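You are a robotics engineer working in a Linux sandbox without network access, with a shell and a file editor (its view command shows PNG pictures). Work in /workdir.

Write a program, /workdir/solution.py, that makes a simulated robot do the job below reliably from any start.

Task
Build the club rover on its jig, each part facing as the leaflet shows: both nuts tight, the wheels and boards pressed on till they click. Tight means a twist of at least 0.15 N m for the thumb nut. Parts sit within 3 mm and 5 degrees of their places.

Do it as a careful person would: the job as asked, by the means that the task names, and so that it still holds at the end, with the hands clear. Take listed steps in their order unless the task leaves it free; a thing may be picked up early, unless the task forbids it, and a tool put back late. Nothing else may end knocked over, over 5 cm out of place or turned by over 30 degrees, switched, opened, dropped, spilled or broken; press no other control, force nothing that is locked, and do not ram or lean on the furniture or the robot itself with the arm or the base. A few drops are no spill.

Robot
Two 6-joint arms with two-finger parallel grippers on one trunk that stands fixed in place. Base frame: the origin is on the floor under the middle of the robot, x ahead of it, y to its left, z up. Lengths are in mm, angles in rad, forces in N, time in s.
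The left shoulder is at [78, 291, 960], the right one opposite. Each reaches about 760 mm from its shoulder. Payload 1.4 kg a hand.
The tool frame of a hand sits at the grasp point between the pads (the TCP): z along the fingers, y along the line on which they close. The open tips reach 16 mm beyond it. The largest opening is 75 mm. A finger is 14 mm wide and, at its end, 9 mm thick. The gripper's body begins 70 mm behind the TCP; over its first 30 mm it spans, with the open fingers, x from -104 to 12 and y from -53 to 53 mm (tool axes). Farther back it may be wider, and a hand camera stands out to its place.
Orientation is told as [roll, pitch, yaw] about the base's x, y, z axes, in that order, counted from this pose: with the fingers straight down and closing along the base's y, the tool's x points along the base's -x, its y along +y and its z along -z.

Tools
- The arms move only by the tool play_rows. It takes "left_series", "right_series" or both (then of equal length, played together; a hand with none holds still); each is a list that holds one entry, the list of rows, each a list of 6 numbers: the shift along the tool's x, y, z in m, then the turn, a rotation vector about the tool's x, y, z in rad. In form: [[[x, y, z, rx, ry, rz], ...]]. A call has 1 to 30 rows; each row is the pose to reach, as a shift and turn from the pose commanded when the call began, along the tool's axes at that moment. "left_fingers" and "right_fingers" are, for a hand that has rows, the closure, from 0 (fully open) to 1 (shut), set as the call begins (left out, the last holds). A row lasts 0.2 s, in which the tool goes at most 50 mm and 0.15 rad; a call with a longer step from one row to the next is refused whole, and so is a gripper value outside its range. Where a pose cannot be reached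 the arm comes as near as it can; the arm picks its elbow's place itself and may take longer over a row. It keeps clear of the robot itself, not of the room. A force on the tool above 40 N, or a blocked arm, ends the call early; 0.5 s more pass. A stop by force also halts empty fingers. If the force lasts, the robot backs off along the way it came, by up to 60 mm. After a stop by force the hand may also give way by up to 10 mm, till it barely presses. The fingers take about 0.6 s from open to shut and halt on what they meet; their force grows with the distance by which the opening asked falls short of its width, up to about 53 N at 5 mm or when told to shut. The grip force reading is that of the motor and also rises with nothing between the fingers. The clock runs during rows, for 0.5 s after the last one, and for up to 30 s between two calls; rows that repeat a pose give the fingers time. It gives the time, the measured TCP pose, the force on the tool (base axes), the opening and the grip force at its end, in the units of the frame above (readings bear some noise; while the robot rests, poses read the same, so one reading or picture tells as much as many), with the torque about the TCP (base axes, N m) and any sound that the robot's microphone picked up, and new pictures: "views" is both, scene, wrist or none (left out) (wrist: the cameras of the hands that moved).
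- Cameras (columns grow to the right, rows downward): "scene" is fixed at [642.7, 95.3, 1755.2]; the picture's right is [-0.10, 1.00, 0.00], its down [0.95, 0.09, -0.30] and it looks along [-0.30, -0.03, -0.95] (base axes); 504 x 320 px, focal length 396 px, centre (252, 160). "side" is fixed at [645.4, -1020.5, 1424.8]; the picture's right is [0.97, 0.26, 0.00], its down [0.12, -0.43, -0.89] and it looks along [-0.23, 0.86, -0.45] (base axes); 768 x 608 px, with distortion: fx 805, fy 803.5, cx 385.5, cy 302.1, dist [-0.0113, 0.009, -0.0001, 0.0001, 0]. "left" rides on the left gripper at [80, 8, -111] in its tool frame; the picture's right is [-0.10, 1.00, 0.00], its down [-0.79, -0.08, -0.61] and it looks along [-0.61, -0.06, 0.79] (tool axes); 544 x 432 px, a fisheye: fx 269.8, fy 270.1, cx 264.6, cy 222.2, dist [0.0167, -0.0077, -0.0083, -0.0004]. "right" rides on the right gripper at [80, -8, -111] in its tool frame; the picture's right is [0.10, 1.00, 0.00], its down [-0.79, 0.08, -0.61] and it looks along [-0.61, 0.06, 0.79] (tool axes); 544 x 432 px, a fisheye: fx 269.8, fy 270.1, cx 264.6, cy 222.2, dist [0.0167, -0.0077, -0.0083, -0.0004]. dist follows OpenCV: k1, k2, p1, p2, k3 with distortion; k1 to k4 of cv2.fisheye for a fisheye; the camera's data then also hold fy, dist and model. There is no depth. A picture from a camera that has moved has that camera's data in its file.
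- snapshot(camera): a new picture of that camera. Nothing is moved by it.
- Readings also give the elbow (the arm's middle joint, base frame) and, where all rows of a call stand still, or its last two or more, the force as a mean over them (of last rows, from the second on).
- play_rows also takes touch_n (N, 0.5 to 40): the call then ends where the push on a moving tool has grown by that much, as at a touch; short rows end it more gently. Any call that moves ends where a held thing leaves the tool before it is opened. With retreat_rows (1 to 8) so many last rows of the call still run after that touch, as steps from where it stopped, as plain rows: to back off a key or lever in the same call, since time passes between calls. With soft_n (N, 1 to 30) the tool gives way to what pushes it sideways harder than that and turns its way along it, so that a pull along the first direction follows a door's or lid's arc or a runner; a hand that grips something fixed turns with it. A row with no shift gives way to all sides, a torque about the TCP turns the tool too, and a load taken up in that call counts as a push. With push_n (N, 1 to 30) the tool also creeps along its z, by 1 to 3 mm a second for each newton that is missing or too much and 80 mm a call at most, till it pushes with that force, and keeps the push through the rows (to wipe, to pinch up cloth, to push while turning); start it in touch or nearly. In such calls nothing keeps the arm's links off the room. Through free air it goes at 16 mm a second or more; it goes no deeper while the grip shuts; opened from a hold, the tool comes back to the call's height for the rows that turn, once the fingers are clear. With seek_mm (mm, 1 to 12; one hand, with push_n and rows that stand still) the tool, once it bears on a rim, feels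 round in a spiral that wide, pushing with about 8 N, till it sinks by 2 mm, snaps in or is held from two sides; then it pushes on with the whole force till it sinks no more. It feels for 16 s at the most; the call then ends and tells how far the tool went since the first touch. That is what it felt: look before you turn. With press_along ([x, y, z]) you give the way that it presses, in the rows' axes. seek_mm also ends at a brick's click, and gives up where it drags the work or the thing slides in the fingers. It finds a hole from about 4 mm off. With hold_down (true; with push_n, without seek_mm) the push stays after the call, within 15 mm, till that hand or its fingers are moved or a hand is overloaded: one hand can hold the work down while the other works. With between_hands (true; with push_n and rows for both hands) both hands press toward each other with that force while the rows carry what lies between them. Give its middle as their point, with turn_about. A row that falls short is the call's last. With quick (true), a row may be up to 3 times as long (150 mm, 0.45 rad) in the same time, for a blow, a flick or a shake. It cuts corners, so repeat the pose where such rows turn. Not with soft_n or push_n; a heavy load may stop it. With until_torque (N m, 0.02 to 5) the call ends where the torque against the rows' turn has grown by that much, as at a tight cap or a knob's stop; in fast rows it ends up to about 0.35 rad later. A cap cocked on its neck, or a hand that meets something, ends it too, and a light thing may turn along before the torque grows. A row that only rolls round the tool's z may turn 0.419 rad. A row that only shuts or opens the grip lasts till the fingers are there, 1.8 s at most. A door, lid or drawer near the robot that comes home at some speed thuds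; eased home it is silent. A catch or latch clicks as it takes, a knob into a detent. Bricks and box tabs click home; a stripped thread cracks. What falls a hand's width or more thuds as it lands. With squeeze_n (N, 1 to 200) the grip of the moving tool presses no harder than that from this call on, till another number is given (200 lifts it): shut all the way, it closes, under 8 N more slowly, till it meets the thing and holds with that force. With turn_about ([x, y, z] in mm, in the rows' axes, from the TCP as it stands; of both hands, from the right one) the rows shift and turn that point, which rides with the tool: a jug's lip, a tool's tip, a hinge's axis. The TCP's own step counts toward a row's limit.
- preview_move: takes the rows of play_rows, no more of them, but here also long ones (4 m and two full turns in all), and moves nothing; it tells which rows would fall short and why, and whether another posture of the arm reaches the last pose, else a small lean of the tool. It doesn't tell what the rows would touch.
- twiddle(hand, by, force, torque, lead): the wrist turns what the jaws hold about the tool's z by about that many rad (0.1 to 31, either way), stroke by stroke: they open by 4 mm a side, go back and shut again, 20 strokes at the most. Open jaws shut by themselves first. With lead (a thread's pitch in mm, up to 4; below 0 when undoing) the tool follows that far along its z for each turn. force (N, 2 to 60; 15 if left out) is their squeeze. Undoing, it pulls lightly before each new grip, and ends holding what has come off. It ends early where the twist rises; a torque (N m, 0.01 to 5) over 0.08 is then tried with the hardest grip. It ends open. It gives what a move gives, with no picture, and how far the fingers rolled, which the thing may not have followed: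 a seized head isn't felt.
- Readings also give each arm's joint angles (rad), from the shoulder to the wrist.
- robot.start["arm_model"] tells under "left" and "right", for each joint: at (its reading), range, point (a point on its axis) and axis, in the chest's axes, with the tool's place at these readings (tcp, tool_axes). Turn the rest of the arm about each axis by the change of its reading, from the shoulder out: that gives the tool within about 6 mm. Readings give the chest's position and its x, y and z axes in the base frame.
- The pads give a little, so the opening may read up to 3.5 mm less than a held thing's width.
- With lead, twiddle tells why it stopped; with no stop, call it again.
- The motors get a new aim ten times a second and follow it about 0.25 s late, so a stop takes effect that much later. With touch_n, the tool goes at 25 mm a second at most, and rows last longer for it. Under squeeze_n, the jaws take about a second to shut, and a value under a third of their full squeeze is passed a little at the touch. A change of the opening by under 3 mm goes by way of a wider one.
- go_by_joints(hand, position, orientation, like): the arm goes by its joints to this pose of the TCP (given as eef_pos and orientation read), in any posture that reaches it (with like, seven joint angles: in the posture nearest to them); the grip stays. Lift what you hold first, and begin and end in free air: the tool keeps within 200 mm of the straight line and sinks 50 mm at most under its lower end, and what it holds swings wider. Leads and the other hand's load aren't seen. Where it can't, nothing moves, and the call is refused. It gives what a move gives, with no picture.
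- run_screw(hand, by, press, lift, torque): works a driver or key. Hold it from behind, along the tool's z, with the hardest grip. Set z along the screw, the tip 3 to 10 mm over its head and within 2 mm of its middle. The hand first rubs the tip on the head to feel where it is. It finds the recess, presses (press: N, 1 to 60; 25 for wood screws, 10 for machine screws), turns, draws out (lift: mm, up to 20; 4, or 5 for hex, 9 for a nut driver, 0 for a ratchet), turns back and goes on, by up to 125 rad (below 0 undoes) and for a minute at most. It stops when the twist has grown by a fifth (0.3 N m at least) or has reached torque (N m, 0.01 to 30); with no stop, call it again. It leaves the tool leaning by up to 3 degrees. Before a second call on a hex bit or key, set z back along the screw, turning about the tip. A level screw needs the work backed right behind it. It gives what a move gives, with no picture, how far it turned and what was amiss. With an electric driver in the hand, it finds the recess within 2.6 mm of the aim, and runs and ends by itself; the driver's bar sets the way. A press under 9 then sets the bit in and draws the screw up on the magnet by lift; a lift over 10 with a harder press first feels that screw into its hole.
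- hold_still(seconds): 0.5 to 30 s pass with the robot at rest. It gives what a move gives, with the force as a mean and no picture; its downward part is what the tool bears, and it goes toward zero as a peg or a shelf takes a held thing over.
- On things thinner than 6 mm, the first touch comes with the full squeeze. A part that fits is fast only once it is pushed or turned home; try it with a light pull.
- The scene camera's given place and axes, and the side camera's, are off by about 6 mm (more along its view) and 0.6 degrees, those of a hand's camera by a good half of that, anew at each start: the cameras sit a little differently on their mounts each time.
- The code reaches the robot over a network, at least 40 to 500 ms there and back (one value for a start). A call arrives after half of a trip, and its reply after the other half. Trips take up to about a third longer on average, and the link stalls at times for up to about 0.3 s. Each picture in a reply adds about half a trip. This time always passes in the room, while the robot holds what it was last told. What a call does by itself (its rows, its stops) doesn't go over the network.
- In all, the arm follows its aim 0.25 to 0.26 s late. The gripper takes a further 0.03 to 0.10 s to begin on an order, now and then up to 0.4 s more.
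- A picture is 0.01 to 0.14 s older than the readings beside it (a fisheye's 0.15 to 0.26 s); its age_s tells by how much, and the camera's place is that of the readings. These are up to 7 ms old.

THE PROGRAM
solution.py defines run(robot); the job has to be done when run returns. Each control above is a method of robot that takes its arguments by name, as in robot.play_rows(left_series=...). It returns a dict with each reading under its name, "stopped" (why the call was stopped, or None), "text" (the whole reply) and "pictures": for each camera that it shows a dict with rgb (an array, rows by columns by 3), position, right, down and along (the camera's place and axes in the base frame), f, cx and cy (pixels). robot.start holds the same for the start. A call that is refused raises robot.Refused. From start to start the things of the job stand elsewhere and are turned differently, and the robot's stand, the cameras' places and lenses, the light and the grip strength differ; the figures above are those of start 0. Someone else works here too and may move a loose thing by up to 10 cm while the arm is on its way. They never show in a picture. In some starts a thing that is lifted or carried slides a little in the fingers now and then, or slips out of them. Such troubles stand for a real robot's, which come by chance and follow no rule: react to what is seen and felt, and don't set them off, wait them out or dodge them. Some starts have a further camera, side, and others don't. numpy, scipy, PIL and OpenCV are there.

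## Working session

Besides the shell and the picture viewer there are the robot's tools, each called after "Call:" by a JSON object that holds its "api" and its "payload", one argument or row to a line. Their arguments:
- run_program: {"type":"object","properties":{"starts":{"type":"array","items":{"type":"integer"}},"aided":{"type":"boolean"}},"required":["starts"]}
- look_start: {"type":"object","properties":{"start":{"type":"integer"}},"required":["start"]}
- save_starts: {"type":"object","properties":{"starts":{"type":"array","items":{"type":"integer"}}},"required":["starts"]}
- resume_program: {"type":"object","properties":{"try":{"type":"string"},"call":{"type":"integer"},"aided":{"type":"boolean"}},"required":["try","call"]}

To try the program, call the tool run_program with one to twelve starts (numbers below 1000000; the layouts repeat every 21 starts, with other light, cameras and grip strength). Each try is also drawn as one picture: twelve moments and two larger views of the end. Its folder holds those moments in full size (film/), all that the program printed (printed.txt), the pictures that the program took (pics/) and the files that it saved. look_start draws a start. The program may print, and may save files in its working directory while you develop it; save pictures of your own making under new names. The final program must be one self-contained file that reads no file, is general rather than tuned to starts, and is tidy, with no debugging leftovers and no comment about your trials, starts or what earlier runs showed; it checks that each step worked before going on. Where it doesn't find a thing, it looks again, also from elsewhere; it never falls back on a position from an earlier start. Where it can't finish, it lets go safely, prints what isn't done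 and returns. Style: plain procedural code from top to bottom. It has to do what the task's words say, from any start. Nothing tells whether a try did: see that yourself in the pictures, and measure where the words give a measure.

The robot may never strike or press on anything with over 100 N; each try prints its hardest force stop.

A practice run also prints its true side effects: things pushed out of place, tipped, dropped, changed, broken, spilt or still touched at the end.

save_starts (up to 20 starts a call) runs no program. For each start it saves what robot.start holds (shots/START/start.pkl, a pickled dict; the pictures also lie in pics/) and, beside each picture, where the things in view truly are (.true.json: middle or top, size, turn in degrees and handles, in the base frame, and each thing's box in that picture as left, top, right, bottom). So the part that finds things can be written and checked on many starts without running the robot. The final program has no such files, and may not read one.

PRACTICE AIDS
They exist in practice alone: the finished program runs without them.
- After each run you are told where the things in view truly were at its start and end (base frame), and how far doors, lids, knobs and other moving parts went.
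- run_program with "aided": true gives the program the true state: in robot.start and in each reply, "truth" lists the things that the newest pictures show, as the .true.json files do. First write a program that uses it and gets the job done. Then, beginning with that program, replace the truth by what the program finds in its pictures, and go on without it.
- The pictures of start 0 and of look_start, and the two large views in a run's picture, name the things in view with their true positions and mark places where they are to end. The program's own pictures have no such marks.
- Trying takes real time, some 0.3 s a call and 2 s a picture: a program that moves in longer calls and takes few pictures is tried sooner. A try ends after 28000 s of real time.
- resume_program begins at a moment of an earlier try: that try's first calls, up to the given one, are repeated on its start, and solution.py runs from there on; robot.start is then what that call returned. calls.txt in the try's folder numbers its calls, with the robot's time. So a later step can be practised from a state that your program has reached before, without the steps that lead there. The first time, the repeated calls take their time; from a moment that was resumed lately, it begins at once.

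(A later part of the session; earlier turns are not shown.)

Call:
{"api": "run_program", "payload": {
  "starts": [105,106,107,108,110,111,112,113,114,117,118,119]
}}

```text
start 105: the program ran to its end; ended at 35 s after 24 calls; force stops 0; side effects: none; picture: runs/032_start105/film.png
truly, at the start (base frame, mm): battery holder middle [312.0, 62.0, 760.0], turned 10.0 degrees; gear motor middle [293.0, 203.0, 761.0], turned 131.0 degrees; gear motor middle [514.0, -18.0, 761.0], turned 139.0 degrees; motor clamp middle [216.0, 273.0, 762.0], turned -45.0 degrees; thumb nut middle [383.0, 204.0, 757.0], turned 180.0 degrees; thumb nut middle [276.0, 371.0, 757.0], turned -17.0 degrees; drive wheel middle [389.0, 304.0, 778.0], turned -135.0 degrees; drive wheel middle [615.0, 78.0, 778.0], turned 45.0 degrees; controller board middle [506.0, -144.0, 756.0], turned -137.0 degrees; line sensor middle [405.0, -59.0, 750.0], turned 138.0 degrees; sonar module middle [641.0, -141.0, 758.0], turned 148.0 degrees; rover chassis middle [456.0, 145.0, 787.0], turned -45.0 degrees; green work board middle [450.0, 139.0, 757.0], turned -45.0 degrees; red banana plug middle [255.0, 481.0, 746.0], turned 139.0 degrees; rover leaflet middle [629.0, 374.0, 873.0], turned -52.0 degrees; red banana plug middle [226.0, 509.0, 746.0], turned 162.0 degrees
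truly, at the end (base frame, mm): battery holder middle [312.0, 62.0, 760.0], turned 10.0 degrees; gear motor middle [293.0, 203.0, 761.0], turned 131.0 degrees; gear motor middle [514.0, -18.0, 761.0], turned 139.0 degrees; motor clamp middle [216.0, 273.0, 762.0], turned -45.0 degrees; thumb nut middle [383.0, 204.0, 757.0], turned 180.0 degrees; thumb nut middle [276.0, 371.0, 757.0], turned -17.0 degrees; drive wheel middle [389.0, 304.0, 778.0], turned -135.0 degrees; drive wheel middle [615.0, 78.0, 778.0], turned 45.0 degrees; controller board middle [506.0, -144.0, 756.0], turned -137.0 degrees; line sensor middle [405.0, -59.0, 750.0], turned 138.0 degrees; sonar module middle [641.0, -141.0, 758.0], turned 148.0 degrees; rover chassis middle [456.0, 145.0, 787.0], turned -45.0 degrees; green work board middle [450.0, 139.0, 757.0], turned -45.0 degrees; rover leaflet middle [629.0, 374.0, 873.0], turned -52.0 degrees; knurled nut middle [823.0, -89.0, 757.0], turned -135.0 degrees; red banana plug middle [226.0, 509.0, 746.0], turned 162.0 degrees
[np.float64(0.47), np.float64(0.49), np.float64(0.54), np.float64(0.52), np.float64(0.5), np.float64(0.54), np.float64(0.56), np.float64(0.58), np.float64(0.49), np.float64(0.49)] [np.True_, np.True_]
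CKPT 0 24 t 35.1

start 106: the program ran to its end; ended at 31 s after 24 calls; force stops 0; side effects: none; picture: runs/032_start106/film.png
truly, at the start (base frame, mm): battery holder middle [313.0, 343.0, 760.0], turned 0.0 degrees; gear motor middle [401.0, 287.0, 761.0], turned 86.0 degrees; gear motor middle [401.0, -27.0, 761.0], turned 94.0 degrees; motor clamp middle [396.0, 390.0, 762.0], turned -90.0 degrees; thumb nut middle [636.0, 361.0, 747.0], turned -44.0 degrees; thumb nut middle [360.0, 199.0, 757.0], turned 57.0 degrees; drive wheel middle [540.0, 290.0, 778.0], turned 180.0 degrees; drive wheel middle [540.0, -30.0, 778.0], turned 0.0 degrees; controller board middle [612.0, -106.0, 762.0], turned 90.0 degrees; line sensor middle [290.0, 134.0, 751.0], turned 107.0 degrees; sonar module middle [581.0, -219.0, 758.0], turned -61.0 degrees; rover chassis middle [475.0, 130.0, 787.0], turned -90.0 degrees; green work board middle [466.0, 130.0, 757.0], turned -90.0 degrees; knurled nut middle [569.0, -295.0, 757.0], turned -180.0 degrees
truly, at the end (base frame, mm): battery holder middle [313.0, 343.0, 760.0], turned 0.0 degrees; gear motor middle [401.0, 287.0, 761.0], turned 86.0 degrees; gear motor middle [401.0, -27.0, 761.0], turned 94.0 degrees; motor clamp middle [396.0, 390.0, 762.0], turned -90.0 degrees; thumb nut middle [636.0, 361.0, 747.0], turned -44.0 degrees; thumb nut middle [360.0, 199.0, 757.0], turned 57.0 degrees; drive wheel middle [540.0, 290.0, 778.0], turned 180.0 degrees; drive wheel middle [540.0, -30.0, 778.0], turned 0.0 degrees; controller board middle [612.0, -106.0, 762.0], turned 90.0 degrees; line sensor middle [290.0, 134.0, 751.0], turned 107.0 degrees; sonar module middle [581.0, -219.0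, 758.0], turned -61.0 degrees; green work board middle [466.0, 130.0, 757.0], turned -90.0 degrees; rover chassis middle [475.0, 130.0, 787.0], turned -90.0 degrees; knurled nut middle [569.0, -295.0, 757.0], turned -180.0 degrees; rover leaflet middle [761.0, 130.0, 873.0], turned -90.0 degrees; class computer middle [691.0, -390.0, 777.0], turned 0.0 degrees
[np.float64(0.48), np.float64(0.51), np.float64(0.58), np.float64(0.61), np.float64(0.54), np.float64(0.53), np.float64(0.57), np.float64(0.58), np.float64(0.58), np.float64(0.59)] [np.True_, np.True_]
CKPT 0 24 t 31.1

start 107: the program ran to its end; ended at 47 s after 24 calls; force stops 0; side effects: none; picture: runs/032_start107/film.png
truly, at the start (base frame, mm): battery holder middle [597.0, 331.0, 760.0], turned 14.0 degrees; gear motor middle [451.0, 136.0, 761.0], turned 84.0 degrees; gear motor middle [450.0, -177.0, 761.0], turned 96.0 degrees; motor clamp middle [446.0, 240.0, 762.0], turned -90.0 degrees; thumb nut middle [367.0, 11.0, 757.0], turned 96.0 degrees; thumb nut middle [525.0, 365.0, 747.0], turned -70.0 degrees; drive wheel middle [590.0, 140.0, 778.0], turned 180.0 degrees; drive wheel middle [590.0, -180.0, 778.0], turned 0.0 degrees; controller board middle [363.0, -268.0, 762.0], turned -73.0 degrees; line sensor middle [425.0, -361.0, 762.0], turned -46.0 degrees; sonar module middle [559.0, -425.0, 747.0], turned -5.0 degrees; rover chassis middle [525.0, -20.0, 787.0], turned -90.0 degrees; green work board middle [516.0, -20.0, 757.0], turned -90.0 degrees; yellow banana plug middle [620.0, 424.0, 746.0], turned -95.0 degrees; yellow banana plug middle [620.0, 464.0, 746.0], turned 91.0 degrees; red banana plug middle [620.0, 400.0, 746.0], turned 117.0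 degrees
truly, at the end (base frame, mm): battery holder middle [597.0, 331.0, 760.0], turned 14.0 degrees; gear motor middle [451.0, 136.0, 761.0], turned 84.0 degrees; gear motor middle [450.0, -177.0, 761.0], turned 96.0 degrees; motor clamp middle [446.0, 240.0, 762.0], turned -90.0 degrees; thumb nut middle [367.0, 11.0, 757.0], turned 96.0 degrees; thumb nut middle [525.0, 365.0, 747.0], turned -70.0 degrees; drive wheel middle [590.0, 140.0, 778.0], turned 180.0 degrees; drive wheel middle [590.0, -180.0, 778.0], turned 0.0 degrees; controller board middle [363.0, -268.0, 762.0], turned -73.0 degrees; line sensor middle [425.0, -361.0, 762.0], turned -46.0 degrees; sonar module middle [559.0, -425.0, 747.0], turned -5.0 degrees; green work board middle [516.0, -20.0, 757.0], turned -90.0 degrees; rover chassis middle [525.0, -20.0, 787.0], turned -90.0 degrees; knurled nut middle [619.0, -445.0, 757.0], turned 180.0 degrees; rover leaflet middle [815.0, 44.0, 873.0], turned -89.0 degrees; class computer middle [741.0, -540.0, 777.0], turned 0.0 degrees
[np.float64(0.43), np.float64(0.45), np.float64(0.53), np.float64(0.51), np.float64(0.5), np.float64(0.48), np.float64(0.49), np.float64(0.49), np.float64(0.55), np.float64(0.57)] [np.True_, np.True_]
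CKPT 0 24 t 46.4

start 108: the program ran to its end; ended at 38 s after 24 calls; force stops 0; side effects: none; picture: runs/032_start108/film.png
truly, at the start (base frame, mm): battery holder middle [512.0, 205.0, 760.0], turned 107.0 degrees; gear motor middle [556.0, 132.0, 761.0], turned 41.0 degrees; gear motor middle [335.0, -90.0, 761.0], turned 48.0 degrees; motor clamp middle [626.0, 208.0, 762.0], turned -135.0 degrees; thumb nut middle [655.0, 296.0, 757.0], turned -50.0 degrees; thumb nut middle [744.0, 226.0, 757.0], turned -60.0 degrees; drive wheel middle [657.0, 36.0, 778.0], turned 135.0 degrees; drive wheel middle [431.0, -191.0, 778.0], turned -45.0 degrees; controller board middle [274.0, -35.0, 756.0], turned 120.0 degrees; line sensor middle [493.0, -227.0, 762.0], turned -141.0 degrees; sonar module middle [449.0, -333.0, 747.0], turned -117.0 degrees; rover chassis middle [499.0, -32.0, 787.0], turned -135.0 degrees; green work board middle [492.0, -25.0, 757.0], turned -135.0 degrees; knurled nut middle [264.0, -399.0, 757.0], turned 135.0 degrees; rover leaflet middle [715.0, -206.0, 873.0], turned -138.0 degrees
truly, at the end (base frame, mm): battery holder middle [512.0, 205.0, 760.0], turned 107.0 degrees; gear motor middle [556.0, 132.0, 761.0], turned 41.0 degrees; gear motor middle [335.0, -90.0, 761.0], turned 48.0 degrees; motor clamp middle [626.0, 208.0, 762.0], turned -135.0 degrees; thumb nut middle [655.0, 296.0, 757.0], turned -50.0 degrees; thumb nut middle [744.0, 226.0, 757.0], turned -60.0 degrees; drive wheel middle [657.0, 36.0, 778.0], turned 135.0 degrees; drive wheel middle [431.0, -191.0, 778.0], turned -45.0 degrees; controller board middle [274.0, -35.0, 756.0], turned 120.0 degrees; line sensor middle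 [493.0, -227.0, 762.0], turned -141.0 degrees; sonar module middle [449.0, -333.0, 747.0], turned -117.0 degrees; rover leaflet middle [715.0, -206.0, 873.0], turned -138.0 degrees; rover chassis middle [499.0, -32.0, 787.0], turned -135.0 degrees; green work board middle [492.0, -25.0, 757.0], turned -135.0 degrees; knurled nut middle [264.0, -399.0, 757.0], turned 135.0 degrees; repair board middle [351.0, -570.0, 745.0], turned -45.0 degrees
[np.float64(0.5), np.float64(0.42), np.float64(0.5), np.float64(0.35), np.float64(0.4), np.float64(0.4), np.float64(0.46), np.float64(0.53), np.float64(0.51), np.float64(0.39)] [np.True_, np.True_]
CKPT 0 24 t 37.5

start 110: the program ran to its end; ended at 44 s after 24 calls; force stops 0; side effects: none; picture: runs/032_start110/film.png
truly, at the start (base frame, mm): battery holder middle [567.0, 204.0, 760.0], turned -41.0 degrees; gear motor middle [451.0, 36.0, 761.0], turned 83.0 degrees; gear motor middle [450.0, -277.0, 761.0], turned 96.0 degrees; motor clamp middle [446.0, 140.0, 762.0], turned -90.0 degrees; thumb nut middle [684.0, 161.0, 749.0], turned -41.0 degrees; thumb nut middle [377.0, 182.0, 757.0], turned -153.0 degrees; drive wheel middle [590.0, 40.0, 778.0], turned 180.0 degrees; drive wheel middle [589.0, -280.0, 778.0], turned 0.0 degrees; controller board middle [364.0, -209.0, 762.0], turned -48.0 degrees; line sensor middle [676.0, -430.0, 762.0], turned -94.0 degrees; sonar module middle [496.0, -459.0, 758.0], turned 158.0 degrees; black banana plug middle [620.0, 428.0, 746.0], turned 91.0 degrees; black banana plug middle [620.0, 388.0, 746.0], turned 112.0 degrees; yellow banana plug middle [620.0, 364.0, 746.0], turned 91.0 degrees; yellow banana plug middle [620.0, 324.0,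 746.0], turned -95.0 degrees; red banana plug middle [620.0, 300.0, 746.0], turned 117.0 degrees
truly, at the end (base frame, mm): battery holder middle [567.0, 204.0, 760.0], turned -41.0 degrees; gear motor middle [451.0, 36.0, 761.0], turned 83.0 degrees; gear motor middle [450.0, -277.0, 761.0], turned 96.0 degrees; motor clamp middle [446.0, 140.0, 762.0], turned -90.0 degrees; thumb nut middle [684.0, 161.0, 749.0], turned -41.0 degrees; thumb nut middle [377.0, 182.0, 757.0], turned -153.0 degrees; drive wheel middle [590.0, 40.0, 778.0], turned 180.0 degrees; drive wheel middle [589.0, -280.0, 778.0], turned 0.0 degrees; controller board middle [364.0, -209.0, 762.0], turned -48.0 degrees; line sensor middle [676.0, -430.0, 762.0], turned -94.0 degrees; sonar module middle [496.0, -459.0, 758.0], turned 158.0 degrees; rover chassis middle [525.0, -120.0, 787.0], turned -90.0 degrees; green work board middle [516.0, -120.0, 757.0], turned -90.0 degrees; rover leaflet middle [796.0, -126.0, 873.0], turned -92.0 degrees; knurled nut middle [619.0, -545.0, 757.0], turned 180.0 degrees
[np.float64(0.4), np.float64(0.49), np.float64(0.49), np.float64(0.55), np.float64(0.4), np.float64(0.48), np.float64(0.48), np.float64(0.5), np.float64(0.49), np.float64(0.48)] [np.True_, np.True_]
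CKPT 0 24 t 43.1

start 111: the program ran to its end; ended at 43 s after 24 calls; force stops 0; side effects: none; picture: runs/032_start111/film.png
truly, at the start (base frame, mm): battery holder middle [554.0, 268.0, 757.0], turned -10.0 degrees; gear motor middle [556.0, 132.0, 761.0], turned 39.0 degrees; gear motor middle [335.0, -90.0, 761.0], turned 50.0 degrees; motor clamp middle [626.0, 208.0, 762.0], turned -135.0 degrees; thumb nut middle [619.0, 95.0, 757.0], turned 94.0 degrees; thumb nut middle [774.0, 225.0, 747.0], turned 104.0 degrees; drive wheel middle [657.0, 36.0, 778.0], turned 135.0 degrees; drive wheel middle [431.0, -191.0, 778.0], turned -45.0 degrees; controller board middle [259.0, -43.0, 756.0], turned -28.0 degrees; line sensor middle [377.0, -339.0, 762.0], turned -21.0 degrees; sonar module middle [474.0, -152.0, 758.0], turned 38.0 degrees; rover chassis middle [499.0, -32.0, 787.0], turned -135.0 degrees; green work board middle [492.0, -25.0, 757.0], turned -135.0 degrees; knurled nut middle [264.0, -399.0, 757.0], turned 135.0 degrees; rover leaflet middle [669.0, -257.0, 873.0], turned -133.0 degrees
truly, at the end (base frame, mm): battery holder middle [554.0, 268.0, 757.0], turned -10.0 degrees; gear motor middle [556.0, 132.0, 761.0], turned 39.0 degrees; gear motor middle [335.0, -90.0, 761.0], turned 50.0 degrees; motor clamp middle [626.0, 208.0, 762.0], turned -135.0 degrees; thumb nut middle [619.0, 95.0, 757.0], turned 94.0 degrees; thumb nut middle [774.0, 225.0, 747.0], turned 104.0 degrees; drive wheel middle [657.0, 36.0, 778.0], turned 135.0 degrees; drive wheel middle [431.0, -191.0, 778.0], turned -45.0 degrees; controller board middle [259.0, -43.0, 756.0], turned -28.0 degrees; line sensor middle [377.0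, -339.0, 762.0], turned -21.0 degrees; sonar module middle [474.0, -152.0, 758.0], turned 38.0 degrees; rover leaflet middle [669.0, -257.0, 873.0], turned -133.0 degrees; rover chassis middle [499.0, -32.0, 787.0], turned -135.0 degrees; green work board middle [492.0, -25.0, 757.0], turned -135.0 degrees; knurled nut middle [264.0, -399.0, 757.0], turned 135.0 degrees; repair board middle [351.0, -570.0, 745.0], turned -45.0 degrees
[np.float64(0.49), np.float64(0.46), np.float64(0.55), np.float64(0.41), np.float64(0.44), np.float64(0.45), np.float64(0.49), np.float64(0.65), np.float64(0.55), np.float64(0.45)] [np.True_, np.True_]
CKPT 0 24 t 42.4

start 112: the program ran to its end; ended at 36 s after 24 calls; force stops 0; side effects: none; picture: runs/032_start112/film.png
truly, at the start (base frame, mm): battery holder middle [315.0, 240.0, 760.0], turned 142.0 degrees; gear motor middle [400.0, 287.0, 761.0], turned 86.0 degrees; gear motor middle [400.0, -27.0, 761.0], turned 94.0 degrees; motor clamp middle [396.0, 390.0, 762.0], turned -90.0 degrees; thumb nut middle [600.0, 313.0, 757.0], turned -58.0 degrees; thumb nut middle [324.0, 458.0, 757.0], turned 0.0 degrees; drive wheel middle [540.0, 290.0, 778.0], turned 180.0 degrees; drive wheel middle [540.0, -30.0, 778.0], turned 0.0 degrees; controller board middle [642.0, -131.0, 762.0], turned -70.0 degrees; line sensor middle [340.0, -97.0, 762.0], turned 49.0 degrees; sonar module middle [583.0, -60.0, 758.0], turned -98.0 degrees; rover chassis middle [475.0, 130.0, 787.0], turned -90.0 degrees; green work board middle [466.0, 130.0, 757.0], turned -90.0 degrees; knurled nut middle [569.0, -295.0, 757.0], turned -180.0 degrees; red banana plug middle [570.0, 510.0, 746.0], turned 94.0 degrees
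truly, at the end (base frame, mm): battery holder middle [315.0, 240.0, 760.0], turned 142.0 degrees; gear motor middle [400.0, 287.0, 761.0], turned 86.0 degrees; gear motor middle [400.0, -27.0, 761.0], turned 94.0 degrees; motor clamp middle [396.0, 390.0, 762.0], turned -90.0 degrees; thumb nut middle [600.0, 313.0, 757.0], turned -58.0 degrees; thumb nut middle [324.0, 458.0, 757.0], turned 0.0 degrees; drive wheel middle [540.0, 290.0, 778.0], turned 180.0 degrees; drive wheel middle [540.0, -30.0, 778.0], turned 0.0 degrees; controller board middle [642.0, -131.0, 762.0], turned -70.0 degrees; line sensor middle [340.0, -97.0, 762.0], turned 49.0 degrees; sonar module middle [583.0, -60.0, 758.0], turned -98.0 degrees; green work board middle [466.0, 130.0, 757.0], turned -90.0 degrees; knurled nut middle [569.0, -295.0, 757.0], turned -180.0 degrees; rover chassis middle [475.0, 130.0, 787.0], turned -90.0 degrees; rover leaflet middle [762.0, 149.0, 873.0], turned -93.0 degrees; class computer middle [691.0, -390.0, 777.0], turned 0.0 degrees
[np.float64(0.49), np.float64(0.54), np.float64(0.53), np.float64(0.48), np.float64(0.46), np.float64(0.54), np.float64(0.54), np.float64(0.56), np.float64(0.58), np.float64(0.54)] [np.True_, np.True_]
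CKPT 0 24 t 35.6

start 113: the program ran to its end; ended at 37 s after 24 calls; force stops 0; side effects: none; picture: runs/032_start113/film.png
truly, at the start (base frame, mm): battery holder middle [580.0, 316.0, 760.0], turned 104.0 degrees; gear motor middle [451.0, 136.0, 761.0], turned 82.0 degrees; gear motor middle [450.0, -177.0, 761.0], turned 98.0 degrees; motor clamp middle [446.0, 240.0, 762.0], turned -90.0 degrees; thumb nut middle [569.0, 190.0, 757.0], turned 106.0 degrees; thumb nut middle [351.0, -31.0, 749.0], turned 53.0 degrees; drive wheel middle [590.0, 140.0, 778.0], turned 180.0 degrees; drive wheel middle [590.0, -180.0, 778.0], turned 0.0 degrees; controller board middle [475.0, -347.0, 766.0], turned -1.0 degrees; line sensor middle [333.0, -285.0, 754.0], turned -103.0 degrees; sonar module middle [689.0, -141.0, 748.0], turned 93.0 degrees; knurled nut middle [619.0, -445.0, 757.0], turned 180.0 degrees; yellow banana plug middle [620.0, 464.0, 746.0], turned 91.0 degrees; yellow banana plug middle [620.0, 424.0, 746.0], turned -95.0 degrees; black banana plug middle [620.0, 488.0, 746.0], turned 112.0 degrees; red banana plug middle [620.0, 400.0, 746.0], turned 117.0 degrees
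truly, at the end (base frame, mm): battery holder middle [580.0, 316.0, 760.0], turned 104.0 degrees; gear motor middle [451.0, 136.0, 761.0], turned 82.0 degrees; gear motor middle [450.0, -177.0, 761.0], turned 98.0 degrees; motor clamp middle [446.0, 240.0, 762.0], turned -90.0 degrees; thumb nut middle [569.0, 190.0, 757.0], turned 106.0 degrees; thumb nut middle [351.0, -31.0, 749.0], turned 53.0 degrees; drive wheel middle [590.0, 140.0, 778.0], turned 180.0 degrees; drive wheel middle [590.0, -180.0, 778.0], turned 0.0 degrees; controller board middle [475.0, -347.0, 766.0], turned -1.0 degrees; line sensor middle [333.0, -285.0, 754.0], turned -103.0 degrees; sonar module middle [689.0, -141.0, 748.0], turned 93.0 degrees; green work board middle [516.0, -20.0, 757.0], turned -90.0 degrees; knurled nut middle [619.0, -445.0, 757.0], turned 180.0 degrees; rover chassis middle [525.0, -20.0, 787.0], turned -90.0 degrees; rover leaflet middle [804.0, -3.0, 873.0], turned -91.0 degrees; class computer middle [741.0, -540.0, 777.0], turned 0.0 degrees
[np.float64(0.39), np.float64(0.43), np.float64(0.5), np.float64(0.45), np.float64(0.5), np.float64(0.51), np.float64(0.52), np.float64(0.53), np.float64(0.54), np.float64(0.53)] [np.True_, np.True_]
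CKPT 0 24 t 37.3

start 114: the program ran to its end; ended at 40 s after 24 calls; force stops 0; side effects: none; picture: runs/032_start114/film.png
truly, at the start (base frame, mm): battery holder middle [389.0, 327.0, 760.0], turned -82.0 degrees; gear motor middle [451.0, 237.0, 761.0], turned 84.0 degrees; gear motor middle [451.0, -77.0, 761.0], turned 96.0 degrees; motor clamp middle [446.0, 340.0, 762.0], turned -90.0 degrees; thumb nut middle [630.0, 336.0, 757.0], turned -175.0 degrees; thumb nut middle [572.0, 408.0, 757.0], turned -152.0 degrees; drive wheel middle [590.0, 240.0, 778.0], turned 180.0 degrees; drive wheel middle [590.0, -80.0, 778.0], turned 0.0 degrees; controller board middle [478.0, -257.0, 762.0], turned -166.0 degrees; line sensor middle [341.0, 87.0, 751.0], turned 74.0 degrees; sonar module middle [656.0, 5.0, 758.0], turned 124.0 degrees; knurled nut middle [619.0, -345.0, 757.0], turned -180.0 degrees
truly, at the end (base frame, mm): battery holder middle [389.0, 327.0, 760.0], turned -82.0 degrees; gear motor middle [451.0, 237.0, 761.0], turned 84.0 degrees; gear motor middle [451.0, -77.0, 761.0], turned 96.0 degrees; motor clamp middle [446.0, 340.0, 762.0], turned -90.0 degrees; thumb nut middle [630.0, 336.0, 757.0], turned -175.0 degrees; thumb nut middle [572.0, 408.0, 757.0], turned -152.0 degrees; drive wheel middle [590.0, 240.0, 778.0], turned 180.0 degrees; drive wheel middle [590.0, -80.0, 778.0], turned 0.0 degrees; controller board middle [478.0, -257.0, 762.0], turned -166.0 degrees; line sensor middle [341.0, 87.0, 751.0], turned 74.0 degrees; sonar module middle [656.0, 5.0, 758.0], turned 124.0 degrees; green work board middle [516.0, 80.0, 757.0], turned -90.0 degrees; rover chassis middle [525.0, 80.0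, 787.0], turned -90.0 degrees; knurled nut middle [619.0, -345.0, 757.0], turned -180.0 degrees; rover leaflet middle [802.0, 23.0, 873.0], turned -87.0 degrees; class computer middle [741.0, -440.0, 777.0], turned 0.0 degrees
[np.float64(0.44), np.float64(0.48), np.float64(0.56), np.float64(0.57), np.float64(0.5), np.float64(0.56), np.float64(0.51), np.float64(0.57), np.float64(0.62), np.float64(0.56)] [np.True_, np.True_]
CKPT 0 24 t 39.8

start 117: the program ran to its end; ended at 39 s after 24 calls; force stops 0; side effects: none; picture: runs/032_start117/film.png
truly, at the start (base frame, mm): battery holder middle [517.0, 147.0, 760.0], turned 92.0 degrees; gear motor middle [451.0, 86.0, 761.0], turned 83.0 degrees; gear motor middle [451.0, -227.0, 761.0], turned 94.0 degrees; motor clamp middle [446.0, 190.0, 762.0], turned -90.0 degrees; thumb nut middle [349.0, 78.0, 748.0], turned -1.0 degrees; thumb nut middle [514.0, 66.0, 757.0], turned -159.0 degrees; drive wheel middle [590.0, 90.0, 778.0], turned 180.0 degrees; drive wheel middle [589.0, -230.0, 778.0], turned 0.0 degrees; controller board middle [658.0, -332.0, 762.0], turned 147.0 degrees; line sensor middle [377.0, -408.0, 762.0], turned 125.0 degrees; sonar module middle [403.0, -208.0, 758.0], turned 75.0 degrees; rover chassis middle [525.0, -70.0, 787.0], turned -90.0 degrees; green work board middle [516.0, -70.0, 757.0], turned -90.0 degrees; black banana plug middle [620.0, 438.0, 746.0], turned 112.0 degrees; yellow banana plug middle [620.0, 414.0, 746.0], turned 91.0 degrees; black banana plug middle [620.0, 478.0, 746.0], turned 91.0 degrees
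truly, at the end (base frame, mm): battery holder middle [517.0, 147.0, 760.0], turned 92.0 degrees; gear motor middle [451.0, 86.0, 761.0], turned 83.0 degrees; gear motor middle [451.0, -227.0, 761.0], turned 94.0 degrees; motor clamp middle [446.0, 190.0, 762.0], turned -90.0 degrees; thumb nut middle [349.0, 78.0, 748.0], turned -1.0 degrees; thumb nut middle [514.0, 66.0, 757.0], turned -159.0 degrees; drive wheel middle [590.0, 90.0, 778.0], turned 180.0 degrees; drive wheel middle [589.0, -230.0, 778.0], turned 0.0 degrees; controller board middle [658.0, -332.0, 762.0], turned 147.0 degrees; line sensor middle [377.0, -408.0, 762.0], turned 125.0 degrees; sonar module middle [403.0, -208.0, 758.0], turned 75.0 degrees; rover chassis middle [525.0, -70.0, 787.0], turned -90.0 degrees; green work board middle [516.0, -70.0, 757.0], turned -90.0 degrees; rover leaflet middle [794.0, -36.0, 873.0], turned -92.0 degrees; knurled nut middle [619.0, -495.0, 757.0], turned 180.0 degrees
[np.float64(0.52), np.float64(0.53), np.float64(0.58), np.float64(0.61), np.float64(0.54), np.float64(0.46), np.float64(0.49), np.float64(0.49), np.float64(0.55), np.float64(0.48)] [np.True_, np.True_]
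CKPT 0 24 t 39.1

start 118: the program ran to its end; ended at 36 s after 24 calls; force stops 0; side effects: none; picture: runs/032_start118/film.png
truly, at the start (base frame, mm): battery holder middle [355.0, 348.0, 758.0], turned 108.0 degrees; gear motor middle [451.0, 236.0, 761.0], turned 85.0 degrees; gear motor middle [450.0, -77.0, 761.0], turned 94.0 degrees; motor clamp middle [446.0, 340.0, 762.0], turned -90.0 degrees; thumb nut middle [493.0, 466.0, 747.0], turned 164.0 degrees; thumb nut middle [383.0, 173.0, 757.0], turned 158.0 degrees; drive wheel middle [590.0, 240.0, 778.0], turned 180.0 degrees; drive wheel middle [590.0, -80.0, 778.0], turned 0.0 degrees; controller board middle [655.0, -26.0, 762.0], turned 10.0 degrees; line sensor middle [521.0, -266.0, 762.0], turned 27.0 degrees; sonar module middle [659.0, 65.0, 758.0], turned 117.0 degrees; rover chassis middle [525.0, 80.0, 787.0], turned -90.0 degrees; green work board middle [516.0, 80.0, 757.0], turned -90.0 degrees; knurled nut middle [619.0, -345.0, 757.0], turned 180.0 degrees; red banana plug middle [620.0, 460.0, 746.0], turned 94.0 degrees; red banana plug middle [620.0, 500.0, 746.0], turned 117.0 degrees
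truly, at the end (base frame, mm): battery holder middle [355.0, 348.0, 758.0], turned 108.0 degrees; gear motor middle [451.0, 236.0, 761.0], turned 85.0 degrees; gear motor middle [450.0, -77.0, 761.0], turned 94.0 degrees; motor clamp middle [446.0, 340.0, 762.0], turned -90.0 degrees; thumb nut middle [493.0, 466.0, 747.0], turned 164.0 degrees; thumb nut middle [383.0, 173.0, 757.0], turned 158.0 degrees; drive wheel middle [590.0, 240.0, 778.0], turned 180.0 degrees; drive wheel middle [590.0, -80.0, 778.0], turned 0.0 degrees; controller board middle [655.0, -26.0, 762.0], turned 10.0 degrees; line sensor middle [521.0, -266.0, 762.0], turned 27.0 degrees; sonar module middle [659.0, 65.0, 758.0], turned 117.0 degrees; green work board middle [516.0, 80.0, 757.0], turned -90.0 degrees; rover chassis middle [525.0, 80.0, 787.0], turned -90.0 degrees; knurled nut middle [619.0, -345.0, 757.0], turned 180.0 degrees; rover leaflet middle [814.0, 127.0, 873.0], turned -95.0 degrees; class computer middle [741.0, -440.0, 777.0], turned 0.0 degrees
[np.float64(0.47), np.float64(0.48), np.float64(0.49), np.float64(0.47), np.float64(0.54), np.float64(0.5), np.float64(0.49), np.float64(0.52), np.float64(0.58), np.float64(0.51)] [np.True_, np.True_]
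CKPT 0 24 t 35.6

start 119: the program ran to its end; ended at 43 s after 24 calls; force stops 0; side effects: none; picture: runs/032_start119/film.png
truly, at the start (base frame, mm): battery holder middle [381.0, 86.0, 760.0], turned -88.0 degrees; gear motor middle [451.0, 186.0, 761.0], turned 86.0 degrees; gear motor middle [450.0, -127.0, 761.0], turned 94.0 degrees; motor clamp middle [446.0, 290.0, 762.0], turned -90.0 degrees; thumb nut middle [542.0, 368.0, 757.0], turned -65.0 degrees; thumb nut middle [349.0, 35.0, 749.0], turned -113.0 degrees; drive wheel middle [590.0, 190.0, 778.0], turned 180.0 degrees; drive wheel middle [590.0, -130.0, 778.0], turned 0.0 degrees; controller board middle [666.0, -180.0, 756.0], turned -9.0 degrees; line sensor middle [380.0, -266.0, 762.0], turned 75.0 degrees; sonar module middle [421.0, -369.0, 754.0], turned -27.0 degrees; rover chassis middle [525.0, 30.0, 787.0], turned -90.0 degrees; green work board middle [516.0, 30.0, 757.0], turned -90.0 degrees
truly, at the end (base frame, mm): battery holder middle [381.0, 86.0, 760.0], turned -88.0 degrees; gear motor middle [451.0, 186.0, 761.0], turned 86.0 degrees; gear motor middle [450.0, -127.0, 761.0], turned 94.0 degrees; motor clamp middle [446.0, 290.0, 762.0], turned -90.0 degrees; thumb nut middle [542.0, 368.0, 757.0], turned -65.0 degrees; thumb nut middle [349.0, 35.0, 749.0], turned -113.0 degrees; drive wheel middle [590.0, 190.0, 778.0], turned 180.0 degrees; drive wheel middle [590.0, -130.0, 778.0], turned 0.0 degrees; controller board middle [666.0, -180.0, 756.0], turned -9.0 degrees; line sensor middle [380.0, -266.0, 762.0], turned 75.0 degrees; sonar module middle [421.0, -369.0, 754.0], turned -27.0 degrees; knurled nut middle [619.0,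 -395.0, 757.0], turned 180.0 degrees; green work board middle [516.0, 30.0, 757.0], turned -90.0 degrees; rover chassis middle [525.0, 30.0, 787.0], turned -90.0 degrees; rover leaflet middle [811.0, 20.0, 873.0], turned -92.0 degrees; class computer middle [741.0, -490.0, 777.0], turned 0.0 degrees
[np.float64(0.42), np.float64(0.43), np.float64(0.54), np.float64(0.54), np.float64(0.46), np.float64(0.51), np.float64(0.53), np.float64(0.54), np.float64(0.54), np.float64(0.53)] [np.True_, np.True_]
CKPT 0 24 t 42.3
```

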